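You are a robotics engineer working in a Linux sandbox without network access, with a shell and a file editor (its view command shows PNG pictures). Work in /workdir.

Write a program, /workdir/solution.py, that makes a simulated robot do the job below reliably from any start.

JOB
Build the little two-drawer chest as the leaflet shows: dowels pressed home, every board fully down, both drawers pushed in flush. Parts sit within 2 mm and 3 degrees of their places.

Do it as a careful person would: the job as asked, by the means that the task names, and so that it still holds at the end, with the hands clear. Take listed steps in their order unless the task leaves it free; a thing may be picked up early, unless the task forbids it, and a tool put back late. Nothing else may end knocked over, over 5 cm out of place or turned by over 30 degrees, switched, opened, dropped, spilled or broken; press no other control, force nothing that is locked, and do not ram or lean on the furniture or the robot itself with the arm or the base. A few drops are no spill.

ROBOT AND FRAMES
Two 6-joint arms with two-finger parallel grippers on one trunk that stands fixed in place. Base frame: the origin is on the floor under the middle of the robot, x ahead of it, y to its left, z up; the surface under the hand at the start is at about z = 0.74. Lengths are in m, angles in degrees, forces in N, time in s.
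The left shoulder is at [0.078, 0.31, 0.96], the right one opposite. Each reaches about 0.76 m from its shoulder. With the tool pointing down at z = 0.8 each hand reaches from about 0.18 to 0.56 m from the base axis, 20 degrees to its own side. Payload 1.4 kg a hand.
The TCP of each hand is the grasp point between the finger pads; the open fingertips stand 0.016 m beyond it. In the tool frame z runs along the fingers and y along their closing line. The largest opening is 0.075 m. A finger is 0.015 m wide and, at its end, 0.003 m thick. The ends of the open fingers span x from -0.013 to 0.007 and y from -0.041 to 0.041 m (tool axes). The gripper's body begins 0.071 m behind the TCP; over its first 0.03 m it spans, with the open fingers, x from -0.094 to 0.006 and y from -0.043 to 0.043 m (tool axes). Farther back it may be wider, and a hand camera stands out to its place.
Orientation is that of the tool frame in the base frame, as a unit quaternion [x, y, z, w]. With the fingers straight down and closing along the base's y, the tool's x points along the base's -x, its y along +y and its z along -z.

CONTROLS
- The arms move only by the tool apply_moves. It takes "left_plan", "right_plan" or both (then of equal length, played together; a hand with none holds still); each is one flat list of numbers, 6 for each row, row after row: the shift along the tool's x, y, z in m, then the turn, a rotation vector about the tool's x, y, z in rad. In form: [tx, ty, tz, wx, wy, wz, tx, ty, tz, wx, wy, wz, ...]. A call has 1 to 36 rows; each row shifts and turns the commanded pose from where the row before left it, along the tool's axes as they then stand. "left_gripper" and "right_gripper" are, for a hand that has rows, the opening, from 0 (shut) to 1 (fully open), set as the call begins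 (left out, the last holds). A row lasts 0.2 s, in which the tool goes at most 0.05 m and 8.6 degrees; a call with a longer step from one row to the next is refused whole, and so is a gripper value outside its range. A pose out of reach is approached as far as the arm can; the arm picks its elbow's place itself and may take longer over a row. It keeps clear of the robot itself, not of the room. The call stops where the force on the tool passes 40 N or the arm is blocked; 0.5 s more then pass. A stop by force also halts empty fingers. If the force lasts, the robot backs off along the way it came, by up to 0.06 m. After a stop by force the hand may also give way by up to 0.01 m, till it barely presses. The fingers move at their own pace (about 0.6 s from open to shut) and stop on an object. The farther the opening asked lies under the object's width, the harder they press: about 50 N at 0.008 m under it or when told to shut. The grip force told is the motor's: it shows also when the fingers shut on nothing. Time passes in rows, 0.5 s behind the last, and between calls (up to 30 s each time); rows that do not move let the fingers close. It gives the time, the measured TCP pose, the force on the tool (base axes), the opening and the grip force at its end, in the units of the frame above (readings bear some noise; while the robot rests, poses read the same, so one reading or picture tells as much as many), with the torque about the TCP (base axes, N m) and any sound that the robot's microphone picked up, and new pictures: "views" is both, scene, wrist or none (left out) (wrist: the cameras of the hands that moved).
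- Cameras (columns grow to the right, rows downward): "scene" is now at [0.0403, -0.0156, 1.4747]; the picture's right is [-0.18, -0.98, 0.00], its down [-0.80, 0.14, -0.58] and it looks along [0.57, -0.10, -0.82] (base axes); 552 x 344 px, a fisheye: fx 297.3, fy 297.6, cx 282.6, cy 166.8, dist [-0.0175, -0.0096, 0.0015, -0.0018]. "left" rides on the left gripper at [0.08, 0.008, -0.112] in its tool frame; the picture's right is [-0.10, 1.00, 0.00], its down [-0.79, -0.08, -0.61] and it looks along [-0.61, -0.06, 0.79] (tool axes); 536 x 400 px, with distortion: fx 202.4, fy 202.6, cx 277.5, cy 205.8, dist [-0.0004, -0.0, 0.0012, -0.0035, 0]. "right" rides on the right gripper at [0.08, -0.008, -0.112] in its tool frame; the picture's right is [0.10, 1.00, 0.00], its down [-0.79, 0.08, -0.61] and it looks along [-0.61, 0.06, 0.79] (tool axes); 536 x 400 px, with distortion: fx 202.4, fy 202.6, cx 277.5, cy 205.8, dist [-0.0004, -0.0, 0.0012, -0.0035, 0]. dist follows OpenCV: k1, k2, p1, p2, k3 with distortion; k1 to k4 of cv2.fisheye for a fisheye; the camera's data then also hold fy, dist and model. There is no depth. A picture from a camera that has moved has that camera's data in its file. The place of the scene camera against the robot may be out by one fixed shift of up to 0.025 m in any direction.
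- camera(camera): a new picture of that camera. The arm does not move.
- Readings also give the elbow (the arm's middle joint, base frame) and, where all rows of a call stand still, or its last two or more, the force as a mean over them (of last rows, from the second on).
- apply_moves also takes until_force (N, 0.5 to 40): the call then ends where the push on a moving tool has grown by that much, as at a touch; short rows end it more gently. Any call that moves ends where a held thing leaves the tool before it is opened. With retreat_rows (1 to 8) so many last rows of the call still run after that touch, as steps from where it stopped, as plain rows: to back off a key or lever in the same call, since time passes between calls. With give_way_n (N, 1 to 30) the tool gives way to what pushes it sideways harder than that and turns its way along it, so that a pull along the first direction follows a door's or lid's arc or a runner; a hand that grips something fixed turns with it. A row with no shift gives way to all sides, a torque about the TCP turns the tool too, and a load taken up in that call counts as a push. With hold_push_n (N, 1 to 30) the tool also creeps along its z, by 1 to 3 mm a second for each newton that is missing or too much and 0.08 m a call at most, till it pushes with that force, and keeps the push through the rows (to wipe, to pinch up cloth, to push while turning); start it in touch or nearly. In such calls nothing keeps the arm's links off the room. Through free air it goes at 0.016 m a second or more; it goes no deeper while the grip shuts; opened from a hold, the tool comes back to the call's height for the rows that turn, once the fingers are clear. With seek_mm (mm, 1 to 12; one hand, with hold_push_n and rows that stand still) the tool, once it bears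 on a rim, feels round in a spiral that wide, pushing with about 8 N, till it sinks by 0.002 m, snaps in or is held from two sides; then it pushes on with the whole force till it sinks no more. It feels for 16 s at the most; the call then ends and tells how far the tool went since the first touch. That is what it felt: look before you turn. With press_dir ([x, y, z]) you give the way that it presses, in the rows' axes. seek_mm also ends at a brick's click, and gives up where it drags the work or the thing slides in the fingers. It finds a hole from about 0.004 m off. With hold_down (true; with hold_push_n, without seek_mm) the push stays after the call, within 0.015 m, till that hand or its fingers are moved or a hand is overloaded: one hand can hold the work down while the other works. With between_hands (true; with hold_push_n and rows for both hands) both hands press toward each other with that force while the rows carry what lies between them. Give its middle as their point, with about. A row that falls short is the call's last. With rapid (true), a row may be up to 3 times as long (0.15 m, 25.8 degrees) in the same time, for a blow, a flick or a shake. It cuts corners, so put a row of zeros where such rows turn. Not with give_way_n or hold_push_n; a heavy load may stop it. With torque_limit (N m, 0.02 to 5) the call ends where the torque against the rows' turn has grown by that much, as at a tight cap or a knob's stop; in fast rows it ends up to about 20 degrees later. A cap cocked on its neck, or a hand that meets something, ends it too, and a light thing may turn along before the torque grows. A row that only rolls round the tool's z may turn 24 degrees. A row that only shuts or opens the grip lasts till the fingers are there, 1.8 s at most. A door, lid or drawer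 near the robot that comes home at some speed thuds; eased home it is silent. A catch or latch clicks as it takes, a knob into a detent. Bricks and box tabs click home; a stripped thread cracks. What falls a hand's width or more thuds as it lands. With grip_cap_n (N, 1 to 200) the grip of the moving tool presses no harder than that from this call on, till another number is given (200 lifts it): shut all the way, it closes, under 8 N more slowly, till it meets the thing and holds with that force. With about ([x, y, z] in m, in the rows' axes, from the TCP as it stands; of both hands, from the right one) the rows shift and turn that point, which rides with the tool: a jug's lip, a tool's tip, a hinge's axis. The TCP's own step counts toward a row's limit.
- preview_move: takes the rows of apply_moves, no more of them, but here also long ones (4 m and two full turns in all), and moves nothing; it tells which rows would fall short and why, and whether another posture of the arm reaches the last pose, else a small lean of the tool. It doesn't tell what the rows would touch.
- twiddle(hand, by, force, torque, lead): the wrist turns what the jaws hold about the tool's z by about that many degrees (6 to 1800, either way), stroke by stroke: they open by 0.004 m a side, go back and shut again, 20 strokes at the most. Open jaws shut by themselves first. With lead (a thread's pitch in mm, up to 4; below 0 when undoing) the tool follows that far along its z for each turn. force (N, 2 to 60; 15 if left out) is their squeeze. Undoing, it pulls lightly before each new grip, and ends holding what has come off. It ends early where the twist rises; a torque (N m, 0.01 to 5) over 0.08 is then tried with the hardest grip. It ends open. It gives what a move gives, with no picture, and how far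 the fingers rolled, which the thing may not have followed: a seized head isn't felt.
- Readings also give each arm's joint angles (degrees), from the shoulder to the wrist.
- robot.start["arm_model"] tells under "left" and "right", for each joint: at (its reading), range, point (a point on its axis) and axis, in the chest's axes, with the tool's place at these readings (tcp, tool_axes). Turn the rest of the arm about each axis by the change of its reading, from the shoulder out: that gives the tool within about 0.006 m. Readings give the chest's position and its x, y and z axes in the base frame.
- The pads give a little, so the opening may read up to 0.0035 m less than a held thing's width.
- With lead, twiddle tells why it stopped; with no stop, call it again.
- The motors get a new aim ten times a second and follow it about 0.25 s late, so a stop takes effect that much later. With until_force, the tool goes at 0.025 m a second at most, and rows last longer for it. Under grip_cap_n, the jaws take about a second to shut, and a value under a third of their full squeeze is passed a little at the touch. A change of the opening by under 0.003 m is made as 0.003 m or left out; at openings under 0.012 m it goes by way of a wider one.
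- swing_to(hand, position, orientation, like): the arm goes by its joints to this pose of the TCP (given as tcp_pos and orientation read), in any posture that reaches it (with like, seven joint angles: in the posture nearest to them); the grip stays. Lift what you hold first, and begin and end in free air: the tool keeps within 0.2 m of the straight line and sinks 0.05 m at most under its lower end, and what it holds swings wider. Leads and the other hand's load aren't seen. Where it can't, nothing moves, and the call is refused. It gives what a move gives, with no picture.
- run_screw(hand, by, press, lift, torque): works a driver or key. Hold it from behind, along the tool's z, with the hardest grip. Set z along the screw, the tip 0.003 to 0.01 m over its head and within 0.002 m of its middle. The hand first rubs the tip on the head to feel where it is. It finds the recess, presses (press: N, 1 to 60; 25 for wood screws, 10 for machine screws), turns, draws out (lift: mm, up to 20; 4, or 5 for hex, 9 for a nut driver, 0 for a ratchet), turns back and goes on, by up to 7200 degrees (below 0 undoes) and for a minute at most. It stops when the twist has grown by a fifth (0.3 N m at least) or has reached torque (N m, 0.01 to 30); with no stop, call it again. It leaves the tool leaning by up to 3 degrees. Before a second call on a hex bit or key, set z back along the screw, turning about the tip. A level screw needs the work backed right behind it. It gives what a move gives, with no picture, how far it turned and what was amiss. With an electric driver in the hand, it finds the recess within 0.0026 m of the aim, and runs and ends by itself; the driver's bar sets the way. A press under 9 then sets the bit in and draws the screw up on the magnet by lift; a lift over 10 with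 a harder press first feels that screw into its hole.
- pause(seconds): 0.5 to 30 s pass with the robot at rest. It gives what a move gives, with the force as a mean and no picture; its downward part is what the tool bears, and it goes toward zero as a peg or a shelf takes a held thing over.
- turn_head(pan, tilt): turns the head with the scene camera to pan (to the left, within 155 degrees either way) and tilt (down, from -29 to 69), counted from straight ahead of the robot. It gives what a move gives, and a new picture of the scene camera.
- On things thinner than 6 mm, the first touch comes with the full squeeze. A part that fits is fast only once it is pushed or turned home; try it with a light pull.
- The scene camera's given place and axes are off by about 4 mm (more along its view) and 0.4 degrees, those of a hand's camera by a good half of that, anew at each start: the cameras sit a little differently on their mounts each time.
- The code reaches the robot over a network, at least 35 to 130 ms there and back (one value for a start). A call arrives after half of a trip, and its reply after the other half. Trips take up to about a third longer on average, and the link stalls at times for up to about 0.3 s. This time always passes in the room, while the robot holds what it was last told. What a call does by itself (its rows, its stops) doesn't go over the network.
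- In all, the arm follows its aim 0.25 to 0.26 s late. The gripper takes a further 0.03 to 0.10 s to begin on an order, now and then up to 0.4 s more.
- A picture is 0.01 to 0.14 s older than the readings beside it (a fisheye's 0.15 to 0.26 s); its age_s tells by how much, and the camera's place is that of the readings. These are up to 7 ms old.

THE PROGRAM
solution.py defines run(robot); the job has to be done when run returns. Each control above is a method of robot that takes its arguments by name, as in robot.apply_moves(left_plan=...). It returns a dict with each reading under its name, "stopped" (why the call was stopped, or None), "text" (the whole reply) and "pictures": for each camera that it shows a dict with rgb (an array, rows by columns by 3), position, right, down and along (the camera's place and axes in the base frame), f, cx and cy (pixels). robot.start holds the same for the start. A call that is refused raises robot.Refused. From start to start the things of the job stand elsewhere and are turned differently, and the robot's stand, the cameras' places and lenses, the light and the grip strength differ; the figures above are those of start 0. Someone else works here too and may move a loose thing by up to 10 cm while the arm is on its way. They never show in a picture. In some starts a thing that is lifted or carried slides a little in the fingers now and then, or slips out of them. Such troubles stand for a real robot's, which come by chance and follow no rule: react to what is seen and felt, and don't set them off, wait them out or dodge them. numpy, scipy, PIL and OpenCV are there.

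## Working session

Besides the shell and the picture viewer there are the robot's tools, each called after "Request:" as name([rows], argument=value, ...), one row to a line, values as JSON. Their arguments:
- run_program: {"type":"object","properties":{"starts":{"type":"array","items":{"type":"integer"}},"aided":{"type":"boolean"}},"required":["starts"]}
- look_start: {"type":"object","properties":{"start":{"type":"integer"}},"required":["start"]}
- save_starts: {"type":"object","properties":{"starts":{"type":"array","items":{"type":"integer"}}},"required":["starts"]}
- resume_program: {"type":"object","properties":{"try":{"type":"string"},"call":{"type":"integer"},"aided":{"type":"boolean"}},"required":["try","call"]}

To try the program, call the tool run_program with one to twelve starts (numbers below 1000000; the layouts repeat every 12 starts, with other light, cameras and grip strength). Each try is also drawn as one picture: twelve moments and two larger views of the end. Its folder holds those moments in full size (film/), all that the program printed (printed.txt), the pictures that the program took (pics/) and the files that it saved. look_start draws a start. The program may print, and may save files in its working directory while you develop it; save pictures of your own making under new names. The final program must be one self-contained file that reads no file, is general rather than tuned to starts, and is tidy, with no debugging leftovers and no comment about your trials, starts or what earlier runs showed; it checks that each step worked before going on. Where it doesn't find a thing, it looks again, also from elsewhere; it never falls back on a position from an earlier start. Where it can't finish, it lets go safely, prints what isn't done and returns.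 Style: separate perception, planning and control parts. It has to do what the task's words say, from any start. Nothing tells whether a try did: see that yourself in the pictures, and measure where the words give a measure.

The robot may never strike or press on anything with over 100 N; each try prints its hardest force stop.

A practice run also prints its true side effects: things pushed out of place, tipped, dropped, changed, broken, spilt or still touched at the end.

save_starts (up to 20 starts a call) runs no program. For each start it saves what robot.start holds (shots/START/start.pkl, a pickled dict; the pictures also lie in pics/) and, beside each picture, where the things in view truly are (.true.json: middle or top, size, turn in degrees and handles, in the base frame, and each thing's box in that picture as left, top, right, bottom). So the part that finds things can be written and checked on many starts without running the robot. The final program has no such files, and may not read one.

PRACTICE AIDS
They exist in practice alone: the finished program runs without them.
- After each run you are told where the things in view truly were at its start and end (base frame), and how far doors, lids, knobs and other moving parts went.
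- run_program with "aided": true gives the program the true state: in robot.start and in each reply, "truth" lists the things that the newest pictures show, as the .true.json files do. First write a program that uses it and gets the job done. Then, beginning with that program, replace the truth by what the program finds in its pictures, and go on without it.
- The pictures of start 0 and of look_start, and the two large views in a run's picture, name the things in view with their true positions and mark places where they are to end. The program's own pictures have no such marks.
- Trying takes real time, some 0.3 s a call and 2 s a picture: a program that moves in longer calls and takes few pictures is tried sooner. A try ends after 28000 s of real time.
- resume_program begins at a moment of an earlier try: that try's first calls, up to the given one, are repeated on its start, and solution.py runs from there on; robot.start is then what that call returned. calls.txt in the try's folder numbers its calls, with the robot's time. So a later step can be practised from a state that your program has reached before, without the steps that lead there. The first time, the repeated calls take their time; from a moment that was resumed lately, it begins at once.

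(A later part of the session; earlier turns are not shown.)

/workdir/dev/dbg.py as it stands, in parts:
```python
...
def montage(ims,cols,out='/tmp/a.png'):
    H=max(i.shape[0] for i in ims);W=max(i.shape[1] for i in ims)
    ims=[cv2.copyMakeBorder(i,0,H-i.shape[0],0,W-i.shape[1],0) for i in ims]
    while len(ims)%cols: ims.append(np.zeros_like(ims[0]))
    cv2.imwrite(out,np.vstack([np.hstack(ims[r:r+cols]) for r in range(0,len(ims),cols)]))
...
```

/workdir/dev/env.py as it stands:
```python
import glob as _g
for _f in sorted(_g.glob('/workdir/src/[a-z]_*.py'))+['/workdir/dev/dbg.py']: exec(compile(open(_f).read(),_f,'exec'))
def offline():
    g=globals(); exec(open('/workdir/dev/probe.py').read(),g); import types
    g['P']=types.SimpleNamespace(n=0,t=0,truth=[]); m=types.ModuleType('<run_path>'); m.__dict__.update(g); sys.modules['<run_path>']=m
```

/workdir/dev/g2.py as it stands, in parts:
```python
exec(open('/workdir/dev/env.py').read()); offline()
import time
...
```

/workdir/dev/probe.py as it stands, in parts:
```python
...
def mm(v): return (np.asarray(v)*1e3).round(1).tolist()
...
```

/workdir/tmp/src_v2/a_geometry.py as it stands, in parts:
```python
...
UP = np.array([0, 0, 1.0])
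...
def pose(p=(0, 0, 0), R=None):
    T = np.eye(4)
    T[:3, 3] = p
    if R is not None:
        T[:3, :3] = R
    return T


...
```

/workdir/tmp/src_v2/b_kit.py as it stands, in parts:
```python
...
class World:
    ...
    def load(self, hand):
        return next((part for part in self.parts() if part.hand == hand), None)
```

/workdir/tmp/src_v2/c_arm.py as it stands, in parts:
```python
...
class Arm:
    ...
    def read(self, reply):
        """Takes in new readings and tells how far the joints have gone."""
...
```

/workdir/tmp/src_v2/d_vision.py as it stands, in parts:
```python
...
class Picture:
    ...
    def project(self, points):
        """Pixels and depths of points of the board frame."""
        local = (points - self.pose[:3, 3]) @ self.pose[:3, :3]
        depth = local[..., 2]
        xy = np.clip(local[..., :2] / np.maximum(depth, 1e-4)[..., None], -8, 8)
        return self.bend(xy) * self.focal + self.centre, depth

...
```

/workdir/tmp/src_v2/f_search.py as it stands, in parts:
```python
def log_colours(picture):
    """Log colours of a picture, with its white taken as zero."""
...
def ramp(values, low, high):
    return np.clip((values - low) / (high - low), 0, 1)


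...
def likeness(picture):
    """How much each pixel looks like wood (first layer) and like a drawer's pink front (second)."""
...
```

Request:
run_program(starts=[1008,1009,1010,1011,1012,1013,1014,1015,1016,1017,1018,1019], aided=true)

```text
start 1008: the program ran to its end; ended at 324 s after 159 calls; force stops 0; side effects: none; picture: runs/044_start1008/film.png
truly, at the start (base frame, m): chest plinth middle [0.62, 0.015, 0.757], turned -90.0 degrees; chest side middle [0.535, 0.294, 0.791], turned -90.0 degrees; chest partition middle [0.528, 0.2, 0.791], turned -90.0 degrees; chest side middle [0.535, 0.247, 0.791], turned -90.0 degrees; hardboard back middle [0.535, 0.337, 0.786], turned 0.0 degrees; chest top middle [0.435, 0.015, 0.794], turned -90.0 degrees; trinket drawer middle [0.451, -0.265, 0.785], turned -90.0 degrees; trinket drawer middle [0.623, -0.265, 0.785], turned -90.0 degrees; fluted dowel middle [0.46, -0.189, 0.753], turned 73.0 degrees; fluted dowel middle [0.534, -0.136, 0.753], turned 57.0 degrees; blue work board middle [0.535, 0.015, 0.757], turned -90.0 degrees; folded teal t-shirt middle [0.56, -0.483, 0.771], turned -89.0 degrees; folded teal t-shirt middle [0.569, -0.478, 0.75], turned -91.0 degrees
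truly, at the end (base frame, m): chest plinth middle [0.448, 0.013, 0.757], turned -90.0 degrees; chest side middle [0.331, 0.203, 0.77], turned 19.0 degrees; chest partition middle [0.443, 0.01, 0.808], turned -90.0 degrees; chest side middle [0.449, -0.116, 0.808], turned -90.0 degrees; hardboard back middle [0.363, 0.335, 0.786], turned 0.0 degrees; chest top middle [0.264, 0.013, 0.794], turned -90.0 degrees; trinket drawer middle [0.281, -0.268, 0.785], turned -89.0 degrees; trinket drawer middle [0.453, -0.266, 0.785], turned -90.0 degrees; fluted dowel middle [0.338, -0.142, 0.753], turned 88.0 degrees; fluted dowel middle [0.737, -0.125, 0.744], turned 5.0 degrees; fluted dowel middle [0.366, -0.132, 0.753], turned 57.0 degrees; blue work board middle [0.363, 0.013, 0.757], turned -90.0 degrees; purple t-shirt middle [0.579, 0.558, 0.773], its own corners (two of the hem, then the upper outer ends) [[0.601, 0.501, 0.741], [0.554, 0.551, 0.741], [0.589, 0.663, 0.744], [0.615, 0.586, 0.741]], the middle of its top edge [0.609, 0.57, 0.802], 18% lying open; folded teal t-shirt middle [0.56, -0.483, 0.771], turned -89.0 degrees; folded teal t-shirt middle [0.569, -0.478, 0.75], turned -91.0 degrees
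left side None
collect 159 324; calls 159 t 323.8 cpu 21

start 1009: the program ran to its end; ended at 238 s after 108 calls; force stops 0; side effects: none; picture: runs/044_start1009/film.png
truly, at the start (base frame, m): chest plinth middle [0.585, 0.1, 0.757], turned -90.0 degrees; chest side middle [0.5, 0.379, 0.791], turned -90.0 degrees; chest partition middle [0.494, 0.285, 0.791], turned -90.0 degrees; chest side middle [0.5, 0.332, 0.791], turned -90.0 degrees; hardboard back middle [0.5, 0.422, 0.786], turned 0.0 degrees; chest top middle [0.4, 0.1, 0.794], turned -90.0 degrees; trinket drawer middle [0.415, -0.18, 0.785], turned -90.0 degrees; trinket drawer middle [0.56, -0.184, 0.785], turned 174.0 degrees; fluted dowel middle [0.445, -0.107, 0.753], turned 38.0 degrees; fluted dowel middle [0.377, -0.053, 0.753], turned 71.0 degrees; fluted dowel middle [0.698, 0.02, 0.744], turned 135.0 degrees; fluted dowel middle [0.385, -0.107, 0.753], turned -83.0 degrees; blue work board middle [0.5, 0.1, 0.757], turned -90.0 degrees; folded teal t-shirt middle [0.51, -0.433, 0.771], turned -89.0 degrees; folded teal t-shirt middle [0.518, -0.428, 0.75], turned -91.0 degrees
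truly, at the end (base frame, m): chest plinth middle [0.438, 0.099, 0.757], turned -90.0 degrees; chest side middle [0.351, 0.378, 0.791], turned -90.0 degrees; chest partition middle [0.327, 0.279, 0.77], turned -122.0 degrees; chest side middle [0.352, 0.335, 0.792], turned -90.0 degrees; hardboard back middle [0.351, 0.421, 0.786], turned 0.0 degrees; chest top middle [0.254, 0.098, 0.794], turned -90.0 degrees; trinket drawer middle [0.271, -0.182, 0.785], turned -89.0 degrees; trinket drawer middle [0.417, -0.185, 0.785], turned 175.0 degrees; fluted dowel middle [0.698, 0.02, 0.744], turned 135.0 degrees; blue work board middle [0.353, 0.099, 0.757], turned -90.0 degrees; folded teal t-shirt middle [0.51, -0.433, 0.771], turned -89.0 degrees; purple t-shirt middle [0.529, 0.607, 0.773], its own corners (two of the hem, then the upper outer ends) [[0.551, 0.551, 0.741], [0.504, 0.601, 0.741], [0.54, 0.713, 0.744], [0.565, 0.635, 0.741]], the middle of its top edge [0.559, 0.62, 0.802], 18% lying open; folded teal t-shirt middle [0.518, -0.428, 0.75], turned -91.0 degrees
partition ([-26.0, 180.0, 21.0], -122.0, 90)
collect 108 238; calls 108 t 237.9 cpu 17

start 1010: the program ran to its end; ended at 234 s after 125 calls; force stops 0; side effects: none; picture: runs/044_start1010/film.png
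truly, at the start (base frame, m): chest plinth middle [0.585, 0.2, 0.757], turned -90.0 degrees; chest side middle [0.5, 0.479, 0.791], turned -90.0 degrees; chest partition middle [0.493, 0.385, 0.791], turned -90.0 degrees; chest side middle [0.5, 0.432, 0.791], turned -90.0 degrees; hardboard back middle [0.5, 0.522, 0.786], turned 0.0 degrees; chest top middle [0.4, 0.2, 0.794], turned -90.0 degrees; trinket drawer middle [0.394, -0.1, 0.785], turned -7.0 degrees; trinket drawer middle [0.587, -0.08, 0.785], turned -90.0 degrees; fluted dowel middle [0.48, 0.022, 0.767], turned -76.0 degrees; fluted dowel middle [0.437, -0.002, 0.753], turned 68.0 degrees; fluted dowel middle [0.58, 0.053, 0.753], turned 52.0 degrees; folded teal t-shirt middle [0.51, -0.333, 0.771], turned -89.0 degrees; folded teal t-shirt middle [0.518, -0.328, 0.75], turned -91.0 degrees; blue work board middle [0.5, 0.2, 0.757], turned -90.0 degrees
truly, at the end (base frame, m): chest plinth middle [0.44, 0.199, 0.757], turned -90.0 degrees; chest side middle [0.354, 0.481, 0.791], turned -90.0 degrees; chest partition middle [0.432, 0.199, 0.808], turned -90.0 degrees; chest side middle [0.361, 0.461, 0.802], turned -90.0 degrees; hardboard back middle [0.354, 0.521, 0.786], turned 0.0 degrees; chest top middle [0.255, 0.2, 0.794], turned -89.0 degrees; trinket drawer middle [0.252, -0.102, 0.785], turned -7.0 degrees; trinket drawer middle [0.446, -0.08, 0.785], turned -89.0 degrees; fluted dowel middle [0.69, -0.043, 0.744], turned -18.0 degrees; fluted dowel middle [0.692, 0.024, 0.744], turned -9.0 degrees; blue work board middle [0.355, 0.199, 0.757], turned -90.0 degrees; folded teal t-shirt middle [0.51, -0.333, 0.771], turned -89.0 degrees; folded teal t-shirt middle [0.518, -0.328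, 0.75], turned -91.0 degrees; purple t-shirt middle [0.529, 0.707, 0.773], its own corners (two of the hem, then the upper outer ends) [[0.551, 0.651, 0.741], [0.504, 0.701, 0.741], [0.54, 0.813, 0.744], [0.565, 0.735, 0.741]], the middle of its top edge [0.559, 0.72, 0.802], 18% lying open
right side None
collect 125 234; calls 125 t 233.9 cpu 16

start 1011: the program ran to its end; ended at 285 s after 149 calls; force stops 0; side effects: none; picture: runs/044_start1011/film.png
truly, at the start (base frame, m): chest plinth middle [0.6, 0.04, 0.757], turned -90.0 degrees; chest side middle [0.516, 0.32, 0.791], turned -90.0 degrees; chest partition middle [0.509, 0.226, 0.791], turned -90.0 degrees; chest side middle [0.516, 0.273, 0.791], turned -90.0 degrees; hardboard back middle [0.516, 0.363, 0.786], turned 0.0 degrees; chest top middle [0.415, 0.041, 0.794], turned -90.0 degrees; trinket drawer middle [0.447, -0.275, 0.785], turned -92.0 degrees; trinket drawer middle [0.601, -0.24, 0.785], turned -90.0 degrees; fluted dowel middle [0.508, -0.168, 0.753], turned -148.0 degrees; fluted dowel middle [0.691, -0.105, 0.753], turned 167.0 degrees; fluted dowel middle [0.648, -0.139, 0.753], turned 43.0 degrees; fluted dowel middle [0.457, -0.179, 0.753], turned -43.0 degrees; fluted dowel middle [0.396, -0.113, 0.753], turned 98.0 degrees; purple t-shirt middle [0.529, 0.557, 0.773], its own corners (two of the hem, then the upper outer ends) [[0.551, 0.501, 0.741], [0.504, 0.551, 0.741], [0.54, 0.663, 0.744], [0.565, 0.585, 0.741]], the middle of its top edge [0.559, 0.57, 0.802], 18% lying open; folded teal t-shirt middle [0.51, -0.483, 0.771], turned -89.0 degrees; blue work board middle [0.515, 0.041, 0.757], turned -90.0 degrees
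truly, at the end (base frame, m): chest plinth middle [0.444, 0.039, 0.757], turned -90.0 degrees; chest side middle [0.331, 0.277, 0.77], turned 12.0 degrees; chest side middle [0.443, -0.089, 0.808], turned -90.0 degrees; hardboard back middle [0.36, 0.361, 0.786], turned 0.0 degrees; chest top middle [0.26, 0.039, 0.794], turned -90.0 degrees; trinket drawer middle [0.446, -0.241, 0.785], turned -90.0 degrees; blue work board middle [0.359, 0.039, 0.757], turned -90.0 degrees; purple t-shirt middle [0.529, 0.557, 0.773], its own corners (two of the hem, then the upper outer ends) [[0.551, 0.501, 0.741], [0.504, 0.551, 0.741], [0.54, 0.663, 0.744], [0.565, 0.585, 0.741]], the middle of its top edge [0.559, 0.57, 0.802], 18% lying open
left side None
collect 149 285; calls 149 t 284.6 cpu 19

start 1012: the program ran to its end; ended at 248 s after 124 calls; force stops 0; side effects: none; picture: runs/044_start1012/film.png
truly, at the start (base frame, m): chest plinth middle [0.584, 0.198, 0.757], turned -89.0 degrees; chest side middle [0.493, 0.475, 0.791], turned -89.0 degrees; chest partition middle [0.488, 0.381, 0.791], turned -89.0 degrees; chest side middle [0.494, 0.428, 0.791], turned -89.0 degrees; hardboard back middle [0.492, 0.518, 0.786], turned 1.0 degrees; chest top middle [0.399, 0.194, 0.794], turned -89.0 degrees; trinket drawer middle [0.377, -0.116, 0.785], turned -76.0 degrees; trinket drawer middle [0.542, -0.086, 0.785], turned 17.0 degrees; fluted dowel middle [0.437, -0.013, 0.753], turned 87.0 degrees; fluted dowel middle [0.398, -0.015, 0.753], turned -171.0 degrees; fluted dowel middle [0.474, 0.041, 0.753], turned 84.0 degrees; fluted dowel middle [0.702, 0.057, 0.744], turned -166.0 degrees; blue work board middle [0.499,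 0.196, 0.757], turned -89.0 degrees; folded teal t-shirt middle [0.51, -0.333, 0.771], turned -89.0 degrees; folded teal t-shirt middle [0.518, -0.328, 0.75], turned -91.0 degrees
truly, at the end (base frame, m): chest plinth middle [0.444, 0.2, 0.757], turned -88.0 degrees; chest side middle [0.349, 0.476, 0.791], turned -88.0 degrees; chest partition middle [0.437, 0.199, 0.808], turned -88.0 degrees; chest side middle [0.347, 0.342, 0.797], turned -100.0 degrees; hardboard back middle [0.348, 0.519, 0.786], turned 2.0 degrees; chest top middle [0.259, 0.194, 0.794], turned -88.0 degrees; trinket drawer middle [0.241, -0.116, 0.785], turned -75.0 degrees; trinket drawer middle [0.406, -0.084, 0.785], turned 18.0 degrees; fluted dowel middle [0.702, 0.057, 0.744], turned -166.0 degrees; fluted dowel middle [0.634, -0.04, 0.744], turned 64.0 degrees; blue work board middle [0.359, 0.197, 0.757], turned -88.0 degrees; folded teal t-shirt middle [0.51, -0.333, 0.771], turned -89.0 degrees; folded teal t-shirt middle [0.518, -0.328, 0.75], turned -91.0 degrees
right side None
collect 124 248; calls 124 t 248.4 cpu 19

start 1013: the program ran to its end; ended at 239 s after 121 calls; force stops 0; side effects: none; picture: runs/044_start1013/film.png
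truly, at the start (base frame, m): chest plinth middle [0.597, 0.155, 0.757], turned -91.0 degrees; chest side middle [0.518, 0.436, 0.791], turned -91.0 degrees; chest partition middle [0.509, 0.342, 0.791], turned -91.0 degrees; chest side middle [0.517, 0.389, 0.791], turned -91.0 degrees; hardboard back middle [0.519, 0.479, 0.786], turned -1.0 degrees; chest top middle [0.412, 0.159, 0.794], turned -91.0 degrees; trinket drawer middle [0.421, -0.121, 0.785], turned -91.0 degrees; trinket drawer middle [0.613, -0.173, 0.785], turned -96.0 degrees; fluted dowel middle [0.408, -0.019, 0.767], turned -91.0 degrees; fluted dowel middle [0.487, -0.048, 0.753], turned 76.0 degrees; fluted dowel middle [0.585, -0.044, 0.753], turned 76.0 degrees; fluted dowel middle [0.497, 0.025, 0.753], turned 10.0 degrees; folded teal t-shirt middle [0.51, -0.383, 0.771], turned -89.0 degrees; blue work board middle [0.512, 0.157, 0.757], turned -91.0 degrees; folded teal t-shirt middle [0.518, -0.378, 0.75], turned -91.0 degrees
truly, at the end (base frame, m): chest plinth middle [0.44, 0.152, 0.757], turned -92.0 degrees; chest side middle [0.364, 0.433, 0.791], turned -92.0 degrees; chest partition middle [0.434, 0.151, 0.808], turned -92.0 degrees; chest side middle [0.365, 0.298, 0.797], turned -108.0 degrees; hardboard back middle [0.365, 0.476, 0.786], turned -2.0 degrees; chest top middle [0.256, 0.157, 0.794], turned -92.0 degrees; trinket drawer middle [0.263, -0.123, 0.785], turned -92.0 degrees; trinket drawer middle [0.456, -0.177, 0.785], turned -96.0 degrees; fluted dowel middle [0.345, 0.023, 0.753], turned 9.0 degrees; fluted dowel middle [0.687, 0.005, 0.744], turned -4.0 degrees; fluted dowel middle [0.346, 0.069, 0.753], turned -1.0 degrees; blue work board middle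 [0.355, 0.154, 0.757], turned -92.0 degrees; folded teal t-shirt middle [0.51, -0.383, 0.771], turned -89.0 degrees; folded teal t-shirt middle [0.518, -0.378, 0.75], turned -91.0 degrees; purple t-shirt middle [0.529, 0.658, 0.773], its own corners (two of the hem, then the upper outer ends) [[0.551, 0.601, 0.741], [0.504, 0.651, 0.741], [0.539, 0.763, 0.744], [0.565, 0.686, 0.741]], the middle of its top edge [0.559, 0.67, 0.802], 18% lying open
right side None
collect 121 238; calls 121 t 238.5 cpu 17

start 1014: the program ran to its end; ended at 253 s after 123 calls; force stops 0; side effects: none; picture: runs/044_start1014/film.png
truly, at the start (base frame, m): chest plinth middle [0.588, -0.048, 0.757], turned -92.0 degrees; chest side middle [0.512, 0.234, 0.791], turned -92.0 degrees; chest partition middle [0.503, 0.14, 0.791], turned -92.0 degrees; chest side middle [0.511, 0.187, 0.791], turned -92.0 degrees; hardboard back middle [0.514, 0.277, 0.786], turned -2.0 degrees; chest top middle [0.403, -0.041, 0.794], turned -92.0 degrees; trinket drawer middle [0.401, -0.335, 0.785], turned -156.0 degrees; trinket drawer middle [0.58, -0.328, 0.785], turned -92.0 degrees; fluted dowel middle [0.42, -0.194, 0.753], turned 112.0 degrees; fluted dowel middle [0.537, -0.196, 0.753], turned 50.0 degrees; fluted dowel middle [0.682, -0.267, 0.75], turned -33.0 degrees; purple t-shirt middle [0.529, 0.457, 0.773], its own corners (two of the hem, then the upper outer ends) [[0.551, 0.401, 0.741], [0.504, 0.451, 0.741], [0.54, 0.563, 0.744], [0.565, 0.485, 0.741]], the middle of its top edge [0.559, 0.47, 0.802], 18% lying open; blue work board middle [0.503, -0.045, 0.757], turned -92.0 degrees
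truly, at the end (base frame, m): chest plinth middle [0.446, -0.048, 0.757], turned -91.0 degrees; chest side middle [0.368, 0.237, 0.792], turned -91.0 degrees; chest partition middle [0.438, -0.047, 0.808], turned -92.0 degrees; chest side middle [0.38, 0.207, 0.794], turned -91.0 degrees; hardboard back middle [0.369, 0.276, 0.786], turned -1.0 degrees; chest top middle [0.261, -0.043, 0.794], turned -91.0 degrees; trinket drawer middle [0.263, -0.337, 0.785], turned -155.0 degrees; trinket drawer middle [0.442, -0.328, 0.785], turned -91.0 degrees; fluted dowel middle [0.358, -0.07, 0.753], turned -49.0 degrees; fluted dowel middle [0.399, -0.195, 0.753], turned 51.0 degrees; fluted dowel middle [0.678, -0.261, 0.744], turned 66.0 degrees; fluted dowel middle [0.53, -0.107, 0.753], turned -115.0 degrees; blue work board middle [0.361, -0.046, 0.757], turned -91.0 degrees; folded teal t-shirt middle [0.51, -0.583, 0.771], turned -89.0 degrees; purple t-shirt middle [0.529, 0.457, 0.773], its own corners (two of the hem, then the upper outer ends) [[0.551, 0.401, 0.741], [0.504, 0.451, 0.741], [0.54, 0.563, 0.744], [0.565, 0.485, 0.741]], the middle of its top edge [0.559, 0.47, 0.802], 18% lying open; folded teal t-shirt middle [0.518, -0.578, 0.75], turned -91.0 degrees
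right side None
collect 123 253; calls 123 t 252.6 cpu 17

start 1015: the program ran to its end; ended at 226 s after 114 calls; force stops 0; side effects: none; picture: runs/044_start1015/film.png
truly, at the start (base frame, m): chest plinth middle [0.571, 0.168, 0.757], turned -89.0 degrees; chest side middle [0.482, 0.446, 0.791], turned -89.0 degrees; chest partition middle [0.477, 0.352, 0.791], turned -89.0 degrees; chest side middle [0.483, 0.399, 0.791], turned -89.0 degrees; hardboard back middle [0.482, 0.489, 0.786], turned 1.0 degrees; chest top middle [0.386, 0.166, 0.794], turned -89.0 degrees; trinket drawer middle [0.404, -0.114, 0.785], turned -89.0 degrees; trinket drawer middle [0.607, -0.119, 0.785], turned -146.0 degrees; fluted dowel middle [0.395, -0.045, 0.753], turned 62.0 degrees; fluted dowel middle [0.483, 0.054, 0.753], turned 76.0 degrees; fluted dowel middle [0.436, 0.008, 0.753], turned -91.0 degrees; fluted dowel middle [0.678, 0.117, 0.744], turned 14.0 degrees; fluted dowel middle [0.416, -0.034, 0.753], turned 76.0 degrees; folded teal t-shirt middle [0.51, -0.383, 0.771], turned -89.0 degrees; folded teal t-shirt middle [0.518, -0.378, 0.75], turned -91.0 degrees; blue work board middle [0.486, 0.167, 0.757], turned -89.0 degrees
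truly, at the end (base frame, m): chest plinth middle [0.449, 0.165, 0.757], turned -90.0 degrees; chest side middle [0.364, 0.444, 0.791], turned -90.0 degrees; chest partition middle [0.35, 0.37, 0.794], turned -90.0 degrees; chest side middle [0.364, 0.4, 0.792], turned -90.0 degrees; hardboard back middle [0.364, 0.487, 0.786], turned 0.0 degrees; chest top middle [0.265, 0.165, 0.794], turned -90.0 degrees; trinket drawer middle [0.281, -0.115, 0.785], turned -90.0 degrees; trinket drawer middle [0.483, -0.122, 0.785], turned -146.0 degrees; blue work board middle [0.364, 0.165, 0.757], turned -90.0 degrees; folded teal t-shirt middle [0.51, -0.383, 0.771], turned -89.0 degrees; folded teal t-shirt middle [0.518, -0.378, 0.75], turned -91.0 degrees; purple t-shirt middle [0.529, 0.658, 0.773], its own corners (two of the hem, then the upper outer ends) [[0.551, 0.601, 0.741], [0.504, 0.651, 0.741], [0.539, 0.763, 0.744], [0.565, 0.686, 0.741]], the middle of its top edge [0.559, 0.67, 0.802], 18% lying open; chest leaflet middle [0.841, 0.059, 0.873], turned -84.0 degrees
partition ([-14.0, 205.0, 45.0], -90.0, 34)
collect 114 226; calls 114 t 226.1 cpu 16

start 1016: the program ran to its end; ended at 364 s after 174 calls; force stops 0; side effects: none; picture: runs/044_start1016/film.png
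truly, at the start (base frame, m): chest plinth middle [0.6, -0.011, 0.757], turned -91.0 degrees; chest side middle [0.521, 0.269, 0.791], turned -91.0 degrees; chest partition middle [0.512, 0.175, 0.791], turned -91.0 degrees; chest side middle [0.52, 0.222, 0.791], turned -91.0 degrees; hardboard back middle [0.521, 0.312, 0.786], turned -1.0 degrees; chest top middle [0.415, -0.008, 0.794], turned -91.0 degrees; trinket drawer middle [0.425, -0.288, 0.785], turned -91.0 degrees; trinket drawer middle [0.568, -0.29, 0.785], turned 178.0 degrees; fluted dowel middle [0.504, -0.115, 0.753], turned 95.0 degrees; fluted dowel middle [0.651, -0.227, 0.753], turned 147.0 degrees; purple t-shirt middle [0.529, 0.508, 0.773], its own corners (two of the hem, then the upper outer ends) [[0.551, 0.451, 0.741], [0.504, 0.501, 0.741], [0.539, 0.613, 0.744], [0.565, 0.536, 0.741]], the middle of its top edge [0.559, 0.52, 0.802], 18% lying open; folded teal t-shirt middle [0.51, -0.533, 0.771], turned -89.0 degrees; folded teal t-shirt middle [0.519, -0.528, 0.75], turned -91.0 degrees
truly, at the end (base frame, m): chest plinth middle [0.439, -0.009, 0.757], turned -91.0 degrees; chest side middle [0.351, 0.272, 0.781], turned -76.0 degrees; chest partition middle [0.431, -0.01, 0.808], turned -91.0 degrees; chest side middle [0.437, -0.137, 0.808], turned -91.0 degrees; hardboard back middle [0.359, 0.318, 0.786], turned -1.0 degrees; chest top middle [0.254, -0.006, 0.794], turned -91.0 degrees; trinket drawer middle [0.265, -0.287, 0.785], turned -91.0 degrees; trinket drawer middle [0.408, -0.288, 0.785], turned 178.0 degrees; fluted dowel middle [0.472, -0.158, 0.753], turned 59.0 degrees; fluted dowel middle [0.436, -0.159, 0.753], turned 99.0 degrees; blue work board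 middle [0.354, -0.008, 0.757], turned -91.0 degrees; folded teal t-shirt middle [0.51, -0.533, 0.771], turned -89.0 degrees; folded teal t-shirt middle [0.519, -0.528, 0.75], turned -91.0 degrees; purple t-shirt middle [0.529, 0.508, 0.773], its own corners (two of the hem, then the upper outer ends) [[0.551, 0.451, 0.741], [0.504, 0.501, 0.741], [0.539, 0.613, 0.744], [0.565, 0.536, 0.741]], the middle of its top edge [0.559, 0.52, 0.802], 18% lying open; chest leaflet middle [0.848, -0.009, 0.873], turned -86.0 degrees
left side None
collect 174 364; calls 174 t 364.1 cpu 21

start 1017: the program ran to its end; ended at 279 s after 142 calls; force stops 0; side effects: none; picture: runs/044_start1017/film.png
truly, at the start (base frame, m): chest plinth middle [0.585, 0.1, 0.757], turned -90.0 degrees; chest side middle [0.5, 0.379, 0.791], turned -90.0 degrees; chest partition middle [0.494, 0.285, 0.791], turned -90.0 degrees; chest side middle [0.5, 0.332, 0.791], turned -90.0 degrees; hardboard back middle [0.5, 0.422, 0.786], turned 0.0 degrees; chest top middle [0.4, 0.1, 0.794], turned -90.0 degrees; trinket drawer middle [0.415, -0.18, 0.785], turned -90.0 degrees; trinket drawer middle [0.582, -0.2, 0.785], turned 78.0 degrees; fluted dowel middle [0.442, -0.048, 0.753], turned -50.0 degrees; fluted dowel middle [0.478, -0.049, 0.753], turned 87.0 degrees; fluted dowel middle [0.585, -0.056, 0.753], turned 99.0 degrees; fluted dowel middle [0.522, -0.103, 0.753], turned 95.0 degrees; blue work board middle [0.5, 0.1, 0.757], turned -90.0 degrees; folded teal t-shirt middle [0.51, -0.433, 0.771], turned -89.0 degrees; folded teal t-shirt middle [0.518, -0.428, 0.75], turned -91.0 degrees
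truly, at the end (base frame, m): chest plinth middle [0.443, 0.101, 0.757], turned -90.0 degrees; chest side middle [0.345, 0.38, 0.791], turned -90.0 degrees; chest partition middle [0.436, 0.099, 0.808], turned -90.0 degrees; chest side middle [0.44, -0.027, 0.808], turned -90.0 degrees; hardboard back middle [0.359, 0.423, 0.786], turned 0.0 degrees; chest top middle [0.258, 0.101, 0.794], turned -90.0 degrees; trinket drawer middle [0.273, -0.179, 0.785], turned -90.0 degrees; trinket drawer middle [0.44, -0.199, 0.785], turned 77.0 degrees; fluted dowel middle [0.697, -0.151, 0.744], turned 45.0 degrees; blue work board middle [0.358, 0.101, 0.757], turned -90.0 degrees; folded teal t-shirt middle [0.51, -0.433, 0.771], turned -89.0 degrees; purple t-shirt middle [0.529, 0.607, 0.773], its own corners (two of the hem, then the upper outer ends) [[0.551, 0.551, 0.741], [0.504, 0.601, 0.741], [0.54, 0.713, 0.744], [0.565, 0.635, 0.741]], the middle of its top edge [0.559, 0.62, 0.802], 18% lying open; folded teal t-shirt middle [0.518, -0.428, 0.75], turned -91.0 degrees
left side None
collect 142 279; calls 142 t 279.3 cpu 18

start 1018: the program ran to its end; ended at 331 s after 169 calls; force stops 0; side effects: none; picture: runs/044_start1018/film.png
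truly, at the start (base frame, m): chest plinth middle [0.585, -0.05, 0.757], turned -90.0 degrees; chest side middle [0.5, 0.229, 0.791], turned -90.0 degrees; chest partition middle [0.493, 0.135, 0.791], turned -90.0 degrees; chest side middle [0.5, 0.182, 0.791], turned -90.0 degrees; hardboard back middle [0.5, 0.272, 0.786], turned 0.0 degrees; chest top middle [0.4, -0.05, 0.794], turned -90.0 degrees; trinket drawer middle [0.397, -0.354, 0.785], turned -157.0 degrees; trinket drawer middle [0.687, -0.346, 0.785], turned -104.0 degrees; fluted dowel middle [0.416, -0.201, 0.753], turned -71.0 degrees; fluted dowel middle [0.44, -0.228, 0.767], turned -90.0 degrees; fluted dowel middle [0.498, -0.277, 0.753], turned -57.0 degrees; fluted dowel middle [0.557, -0.292, 0.753], turned -79.0 degrees; fluted dowel middle [0.707, -0.133, 0.744], turned -21.0 degrees; blue work board middle [0.5, -0.05, 0.757], turned -90.0 degrees; folded teal t-shirt middle [0.51, -0.583, 0.771], turned -89.0 degrees; folded teal t-shirt middle [0.518, -0.578, 0.75], turned -91.0 degrees
truly, at the end (base frame, m): chest plinth middle [0.449, -0.052, 0.757], turned -90.0 degrees; chest side middle [0.391, 0.233, 0.779], turned -90.0 degrees; chest partition middle [0.442, -0.053, 0.808], turned -90.0 degrees; chest side middle [0.447, -0.179, 0.808], turned -90.0 degrees; hardboard back middle [0.364, 0.274, 0.786], turned 0.0 degrees; chest top middle [0.264, -0.052, 0.794], turned -90.0 degrees; trinket drawer middle [0.262, -0.356, 0.785], turned -157.0 degrees; trinket drawer middle [0.567, -0.345, 0.784], turned -109.0 degrees; fluted dowel middle [0.304, -0.23, 0.767], turned -90.0 degrees; fluted dowel middle [0.364, -0.283, 0.753], turned -57.0 degrees; fluted dowel middle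 [0.422, -0.295, 0.753], turned -79.0 degrees; purple t-shirt middle [0.529, 0.457, 0.773], its own corners (two of the hem, then the upper outer ends) [[0.551, 0.401, 0.741], [0.504, 0.451, 0.741], [0.54, 0.563, 0.744], [0.565, 0.485, 0.741]], the middle of its top edge [0.559, 0.47, 0.802], 18% lying open; blue work board middle [0.364, -0.052, 0.757], turned -90.0 degrees; chest leaflet middle [0.822, -0.026, 0.873], turned -90.0 degrees
left side None
collect 169 331; calls 169 t 331.0 cpu 21

start 1019: the program ran to its end; ended at 246 s after 114 calls; force stops 0; side effects: none; picture: runs/044_start1019/film.png
truly, at the start (base frame, m): chest plinth middle [0.635, -0.05, 0.757], turned -90.0 degrees; chest side middle [0.55, 0.229, 0.791], turned -90.0 degrees; chest partition middle [0.543, 0.135, 0.791], turned -90.0 degrees; chest side middle [0.55, 0.182, 0.791], turned -90.0 degrees; hardboard back middle [0.55, 0.272, 0.786], turned 0.0 degrees; chest top middle [0.45, -0.05, 0.794], turned -90.0 degrees; trinket drawer middle [0.424, -0.352, 0.785], turned -138.0 degrees; trinket drawer middle [0.642, -0.362, 0.785], turned -101.0 degrees; fluted dowel middle [0.703, -0.229, 0.753], turned -54.0 degrees; fluted dowel middle [0.45, -0.205, 0.753], turned 82.0 degrees; fluted dowel middle [0.743, -0.127, 0.744], turned 2.0 degrees; purple t-shirt middle [0.579, 0.457, 0.773], its own corners (two of the hem, then the upper outer ends) [[0.601, 0.401, 0.741], [0.554, 0.451, 0.741], [0.59, 0.563, 0.744], [0.615, 0.485, 0.741]], the middle of its top edge [0.609, 0.47, 0.802], 18% lying open; folded teal t-shirt middle [0.56, -0.583, 0.771], turned -89.0 degrees; folded teal t-shirt middle [0.568, -0.578, 0.75], turned -91.0 degrees
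truly, at the end (base frame, m): chest plinth middle [0.461, -0.052, 0.757], turned -90.0 degrees; chest side middle [0.376, 0.227, 0.791], turned -90.0 degrees; chest partition middle [0.396, 0.109, 0.792], turned -118.0 degrees; chest side middle [0.376, 0.18, 0.791], turned -90.0 degrees; hardboard back middle [0.376, 0.27, 0.786], turned 0.0 degrees; chest top middle [0.277, -0.052, 0.794], turned -90.0 degrees; trinket drawer middle [0.252, -0.354, 0.785], turned -138.0 degrees; trinket drawer middle [0.469, -0.364, 0.785], turned -100.0 degrees; fluted dowel middle [0.38, -0.256, 0.753], turned 56.0 degrees; fluted dowel middle [0.533, -0.235, 0.753], turned -54.0 degrees; fluted dowel middle [0.743, -0.127, 0.744], turned 2.0 degrees; fluted dowel middle [0.384, -0.201, 0.753], turned 70.0 degrees; blue work board middle [0.376, -0.052, 0.757], turned -90.0 degrees; folded teal t-shirt middle [0.56, -0.583, 0.771], turned -89.0 degrees; folded teal t-shirt middle [0.568, -0.578, 0.75], turned -91.0 degrees; purple t-shirt middle [0.579, 0.457, 0.773], its own corners (two of the hem, then the upper outer ends) [[0.601, 0.401, 0.741], [0.554, 0.451, 0.741], [0.59, 0.563, 0.744], [0.615, 0.485, 0.741]], the middle of its top edge [0.609, 0.47, 0.802], 18% lying open
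partition ([20.0, 161.0, 43.0], -118.0, 59)
collect 114 246; calls 114 t 245.6 cpu 19
```

```bash
cd /workdir; cat > /tmp/f0.py <<'E'
exec(open('/workdir/dev/env.py').read()); offline()
ims=[]
for st in range(1008,1020):
    job,part,pics,tr=load(f'044_start{st}/data')
    p=pics[1]; c=p.project(part.pose[None,:3,3]+0.03*UP)[0][0]
    im=np.clip(p.rgb,0,255).astype(np.uint8)[::-1,::-1,::-1].copy(); cv2.putText(im,f'{st} {part.name}',(5,15),0,0.5,(0,255,255),1); ims.append(cv2.resize(im,None,fx=0.8,fy=0.8,interpolation=cv2.INTER_AREA))
    print(st,[mm(p.pose[:3,3]) for p in pics[1:]],[p.sound for p in pics])
montage(ims,4)
E
python3 /tmp/f0.py
```

```text
1008 [[-70.7, 313.4, 241.5], [-80.6, 132.7, 258.4], [108.4, 146.7, 202.6], [99.1, 366.0, 237.5]] [np.True_, np.True_, np.True_, np.True_, np.True_]
1009 [[-76.9, 199.9, 252.6], [-65.0, 21.6, 173.4], [75.4, 68.4, 244.2], [39.7, 349.3, 214.8]] [np.True_, np.True_, np.True_, np.True_, np.True_]
1010 [[-89.4, 210.1, 270.5], [84.4, 133.9, 239.5], [-52.0, 22.4, 186.6], [-127.4, 105.0, 186.5]] [np.True_, np.True_, np.True_, np.True_, np.True_]
1011 [[-64.8, 364.8, 231.9], [-65.2, 207.3, 257.3], [86.8, 223.8, 283.9], [-56.9, 50.2, 173.7]] [np.True_, np.True_, np.True_, np.True_, np.True_]
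1012 [[-41.1, 264.2, 197.6], [-53.5, 96.3, 235.6], [133.6, 44.5, 244.4], [-78.0, -6.5, 168.0]] [np.True_, np.True_, np.True_, np.True_, np.True_]
1013 [[-103.6, 177.2, 247.4], [46.3, 56.1, 239.7], [-109.3, -21.9, 187.0], [58.7, 235.0, 259.2]] [np.True_, np.True_, np.True_, np.True_, np.True_]
1014 [[-33.0, 55.6, 163.5], [-91.9, 300.5, 207.4], [77.1, 285.8, 273.8], [13.8, 372.3, 214.1]] [np.True_, np.True_, np.True_, np.True_, np.True_]
1015 [[-84.3, 218.7, 252.0], [-39.9, 66.1, 236.5], [-91.6, -33.0, 169.4], [99.0, 86.2, 255.9]] [np.True_, np.True_, np.True_, np.True_, np.True_]
1016 [[-103.6, 341.6, 234.0], [-59.9, 67.4, 199.1], [48.2, 155.3, 258.0], [141.0, 291.4, 235.6]] [np.True_, np.True_, np.True_, np.True_, np.True_]
1017 [[-97.6, 298.1, 250.0], [-88.6, 414.6, 170.7], [26.6, 392.0, 274.3], [-39.5, 128.6, 151.7]] [np.True_, np.True_, np.True_, np.True_, np.True_]
1018 [[-29.8, 304.8, 254.7], [66.2, 395.9, 248.6], [-120.9, 188.6, 244.8], [155.5, 121.7, 186.6]] [np.True_, np.True_, np.True_, np.True_, np.True_]
1019 [[-89.6, 156.4, 228.1], [117.5, 43.6, 201.8], [84.4, 316.0, 205.3], [-68.2, 303.4, 230.9]] [np.True_, np.True_, np.True_, np.True_, np.True_]
```

View /tmp/a.png

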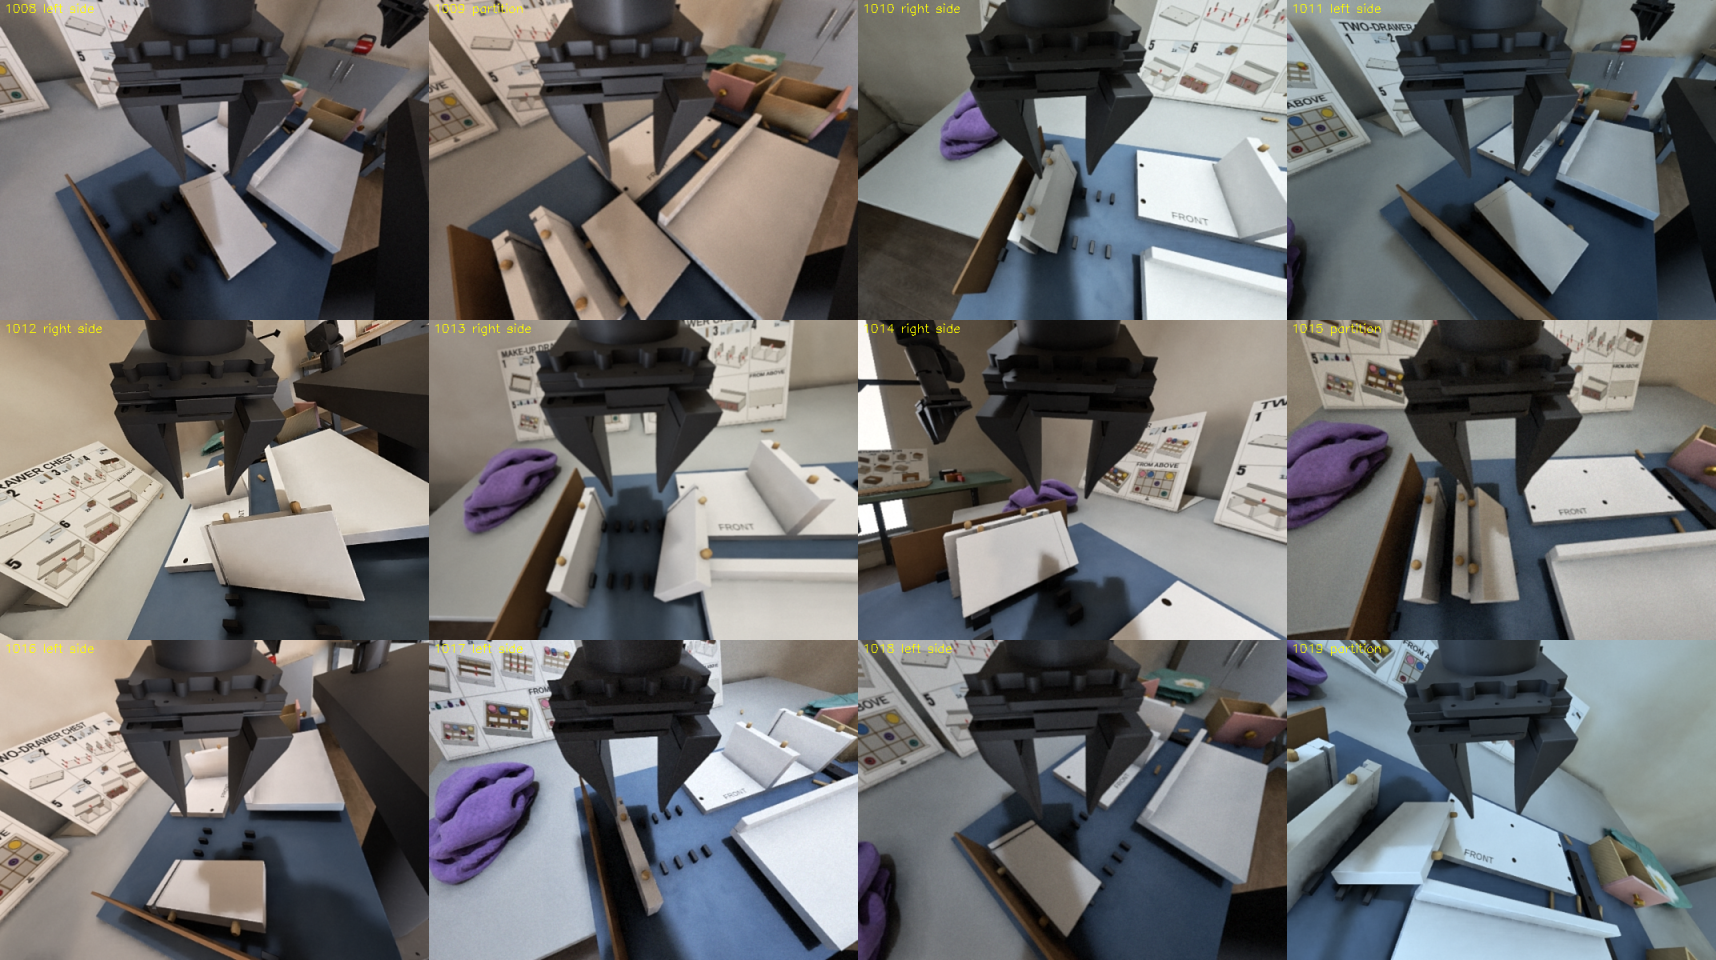

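```bash
cd /workdir; cat > /tmp/f0.py <<'E'
exec(open('/workdir/dev/env.py').read()); offline()
ims=[]
for st in range(1008,1020):
    job,part,pics,tr=load(f'044_start{st}/data')
    p=pics[2]
    r,g,b=cv2.split(log_colours(p))
    w=ramp(g,-1.9,-1.3)*(1-ramp(b-r,0.18,0.32))*(1-ramp(r-b,0.25,0.45))
    im=np.clip(p.rgb,0,255).astype(np.uint8)[::-1,::-1,::-1].copy(); cv2.putText(im,f'{st} {part.name}',(5,15),0,0.5,(0,255,255),1)
    m=np.dstack([w,w,np.maximum(w,likeness(p)[...,0])])[::-1,::-1]
    ims+= [cv2.resize(i,None,fx=0.55,fy=0.55,interpolation=cv2.INTER_AREA) for i in (im,(m*255).astype(np.uint8))]
montage(ims,6)
E
python3 /tmp/f0.py
```

```text
(no output)
```

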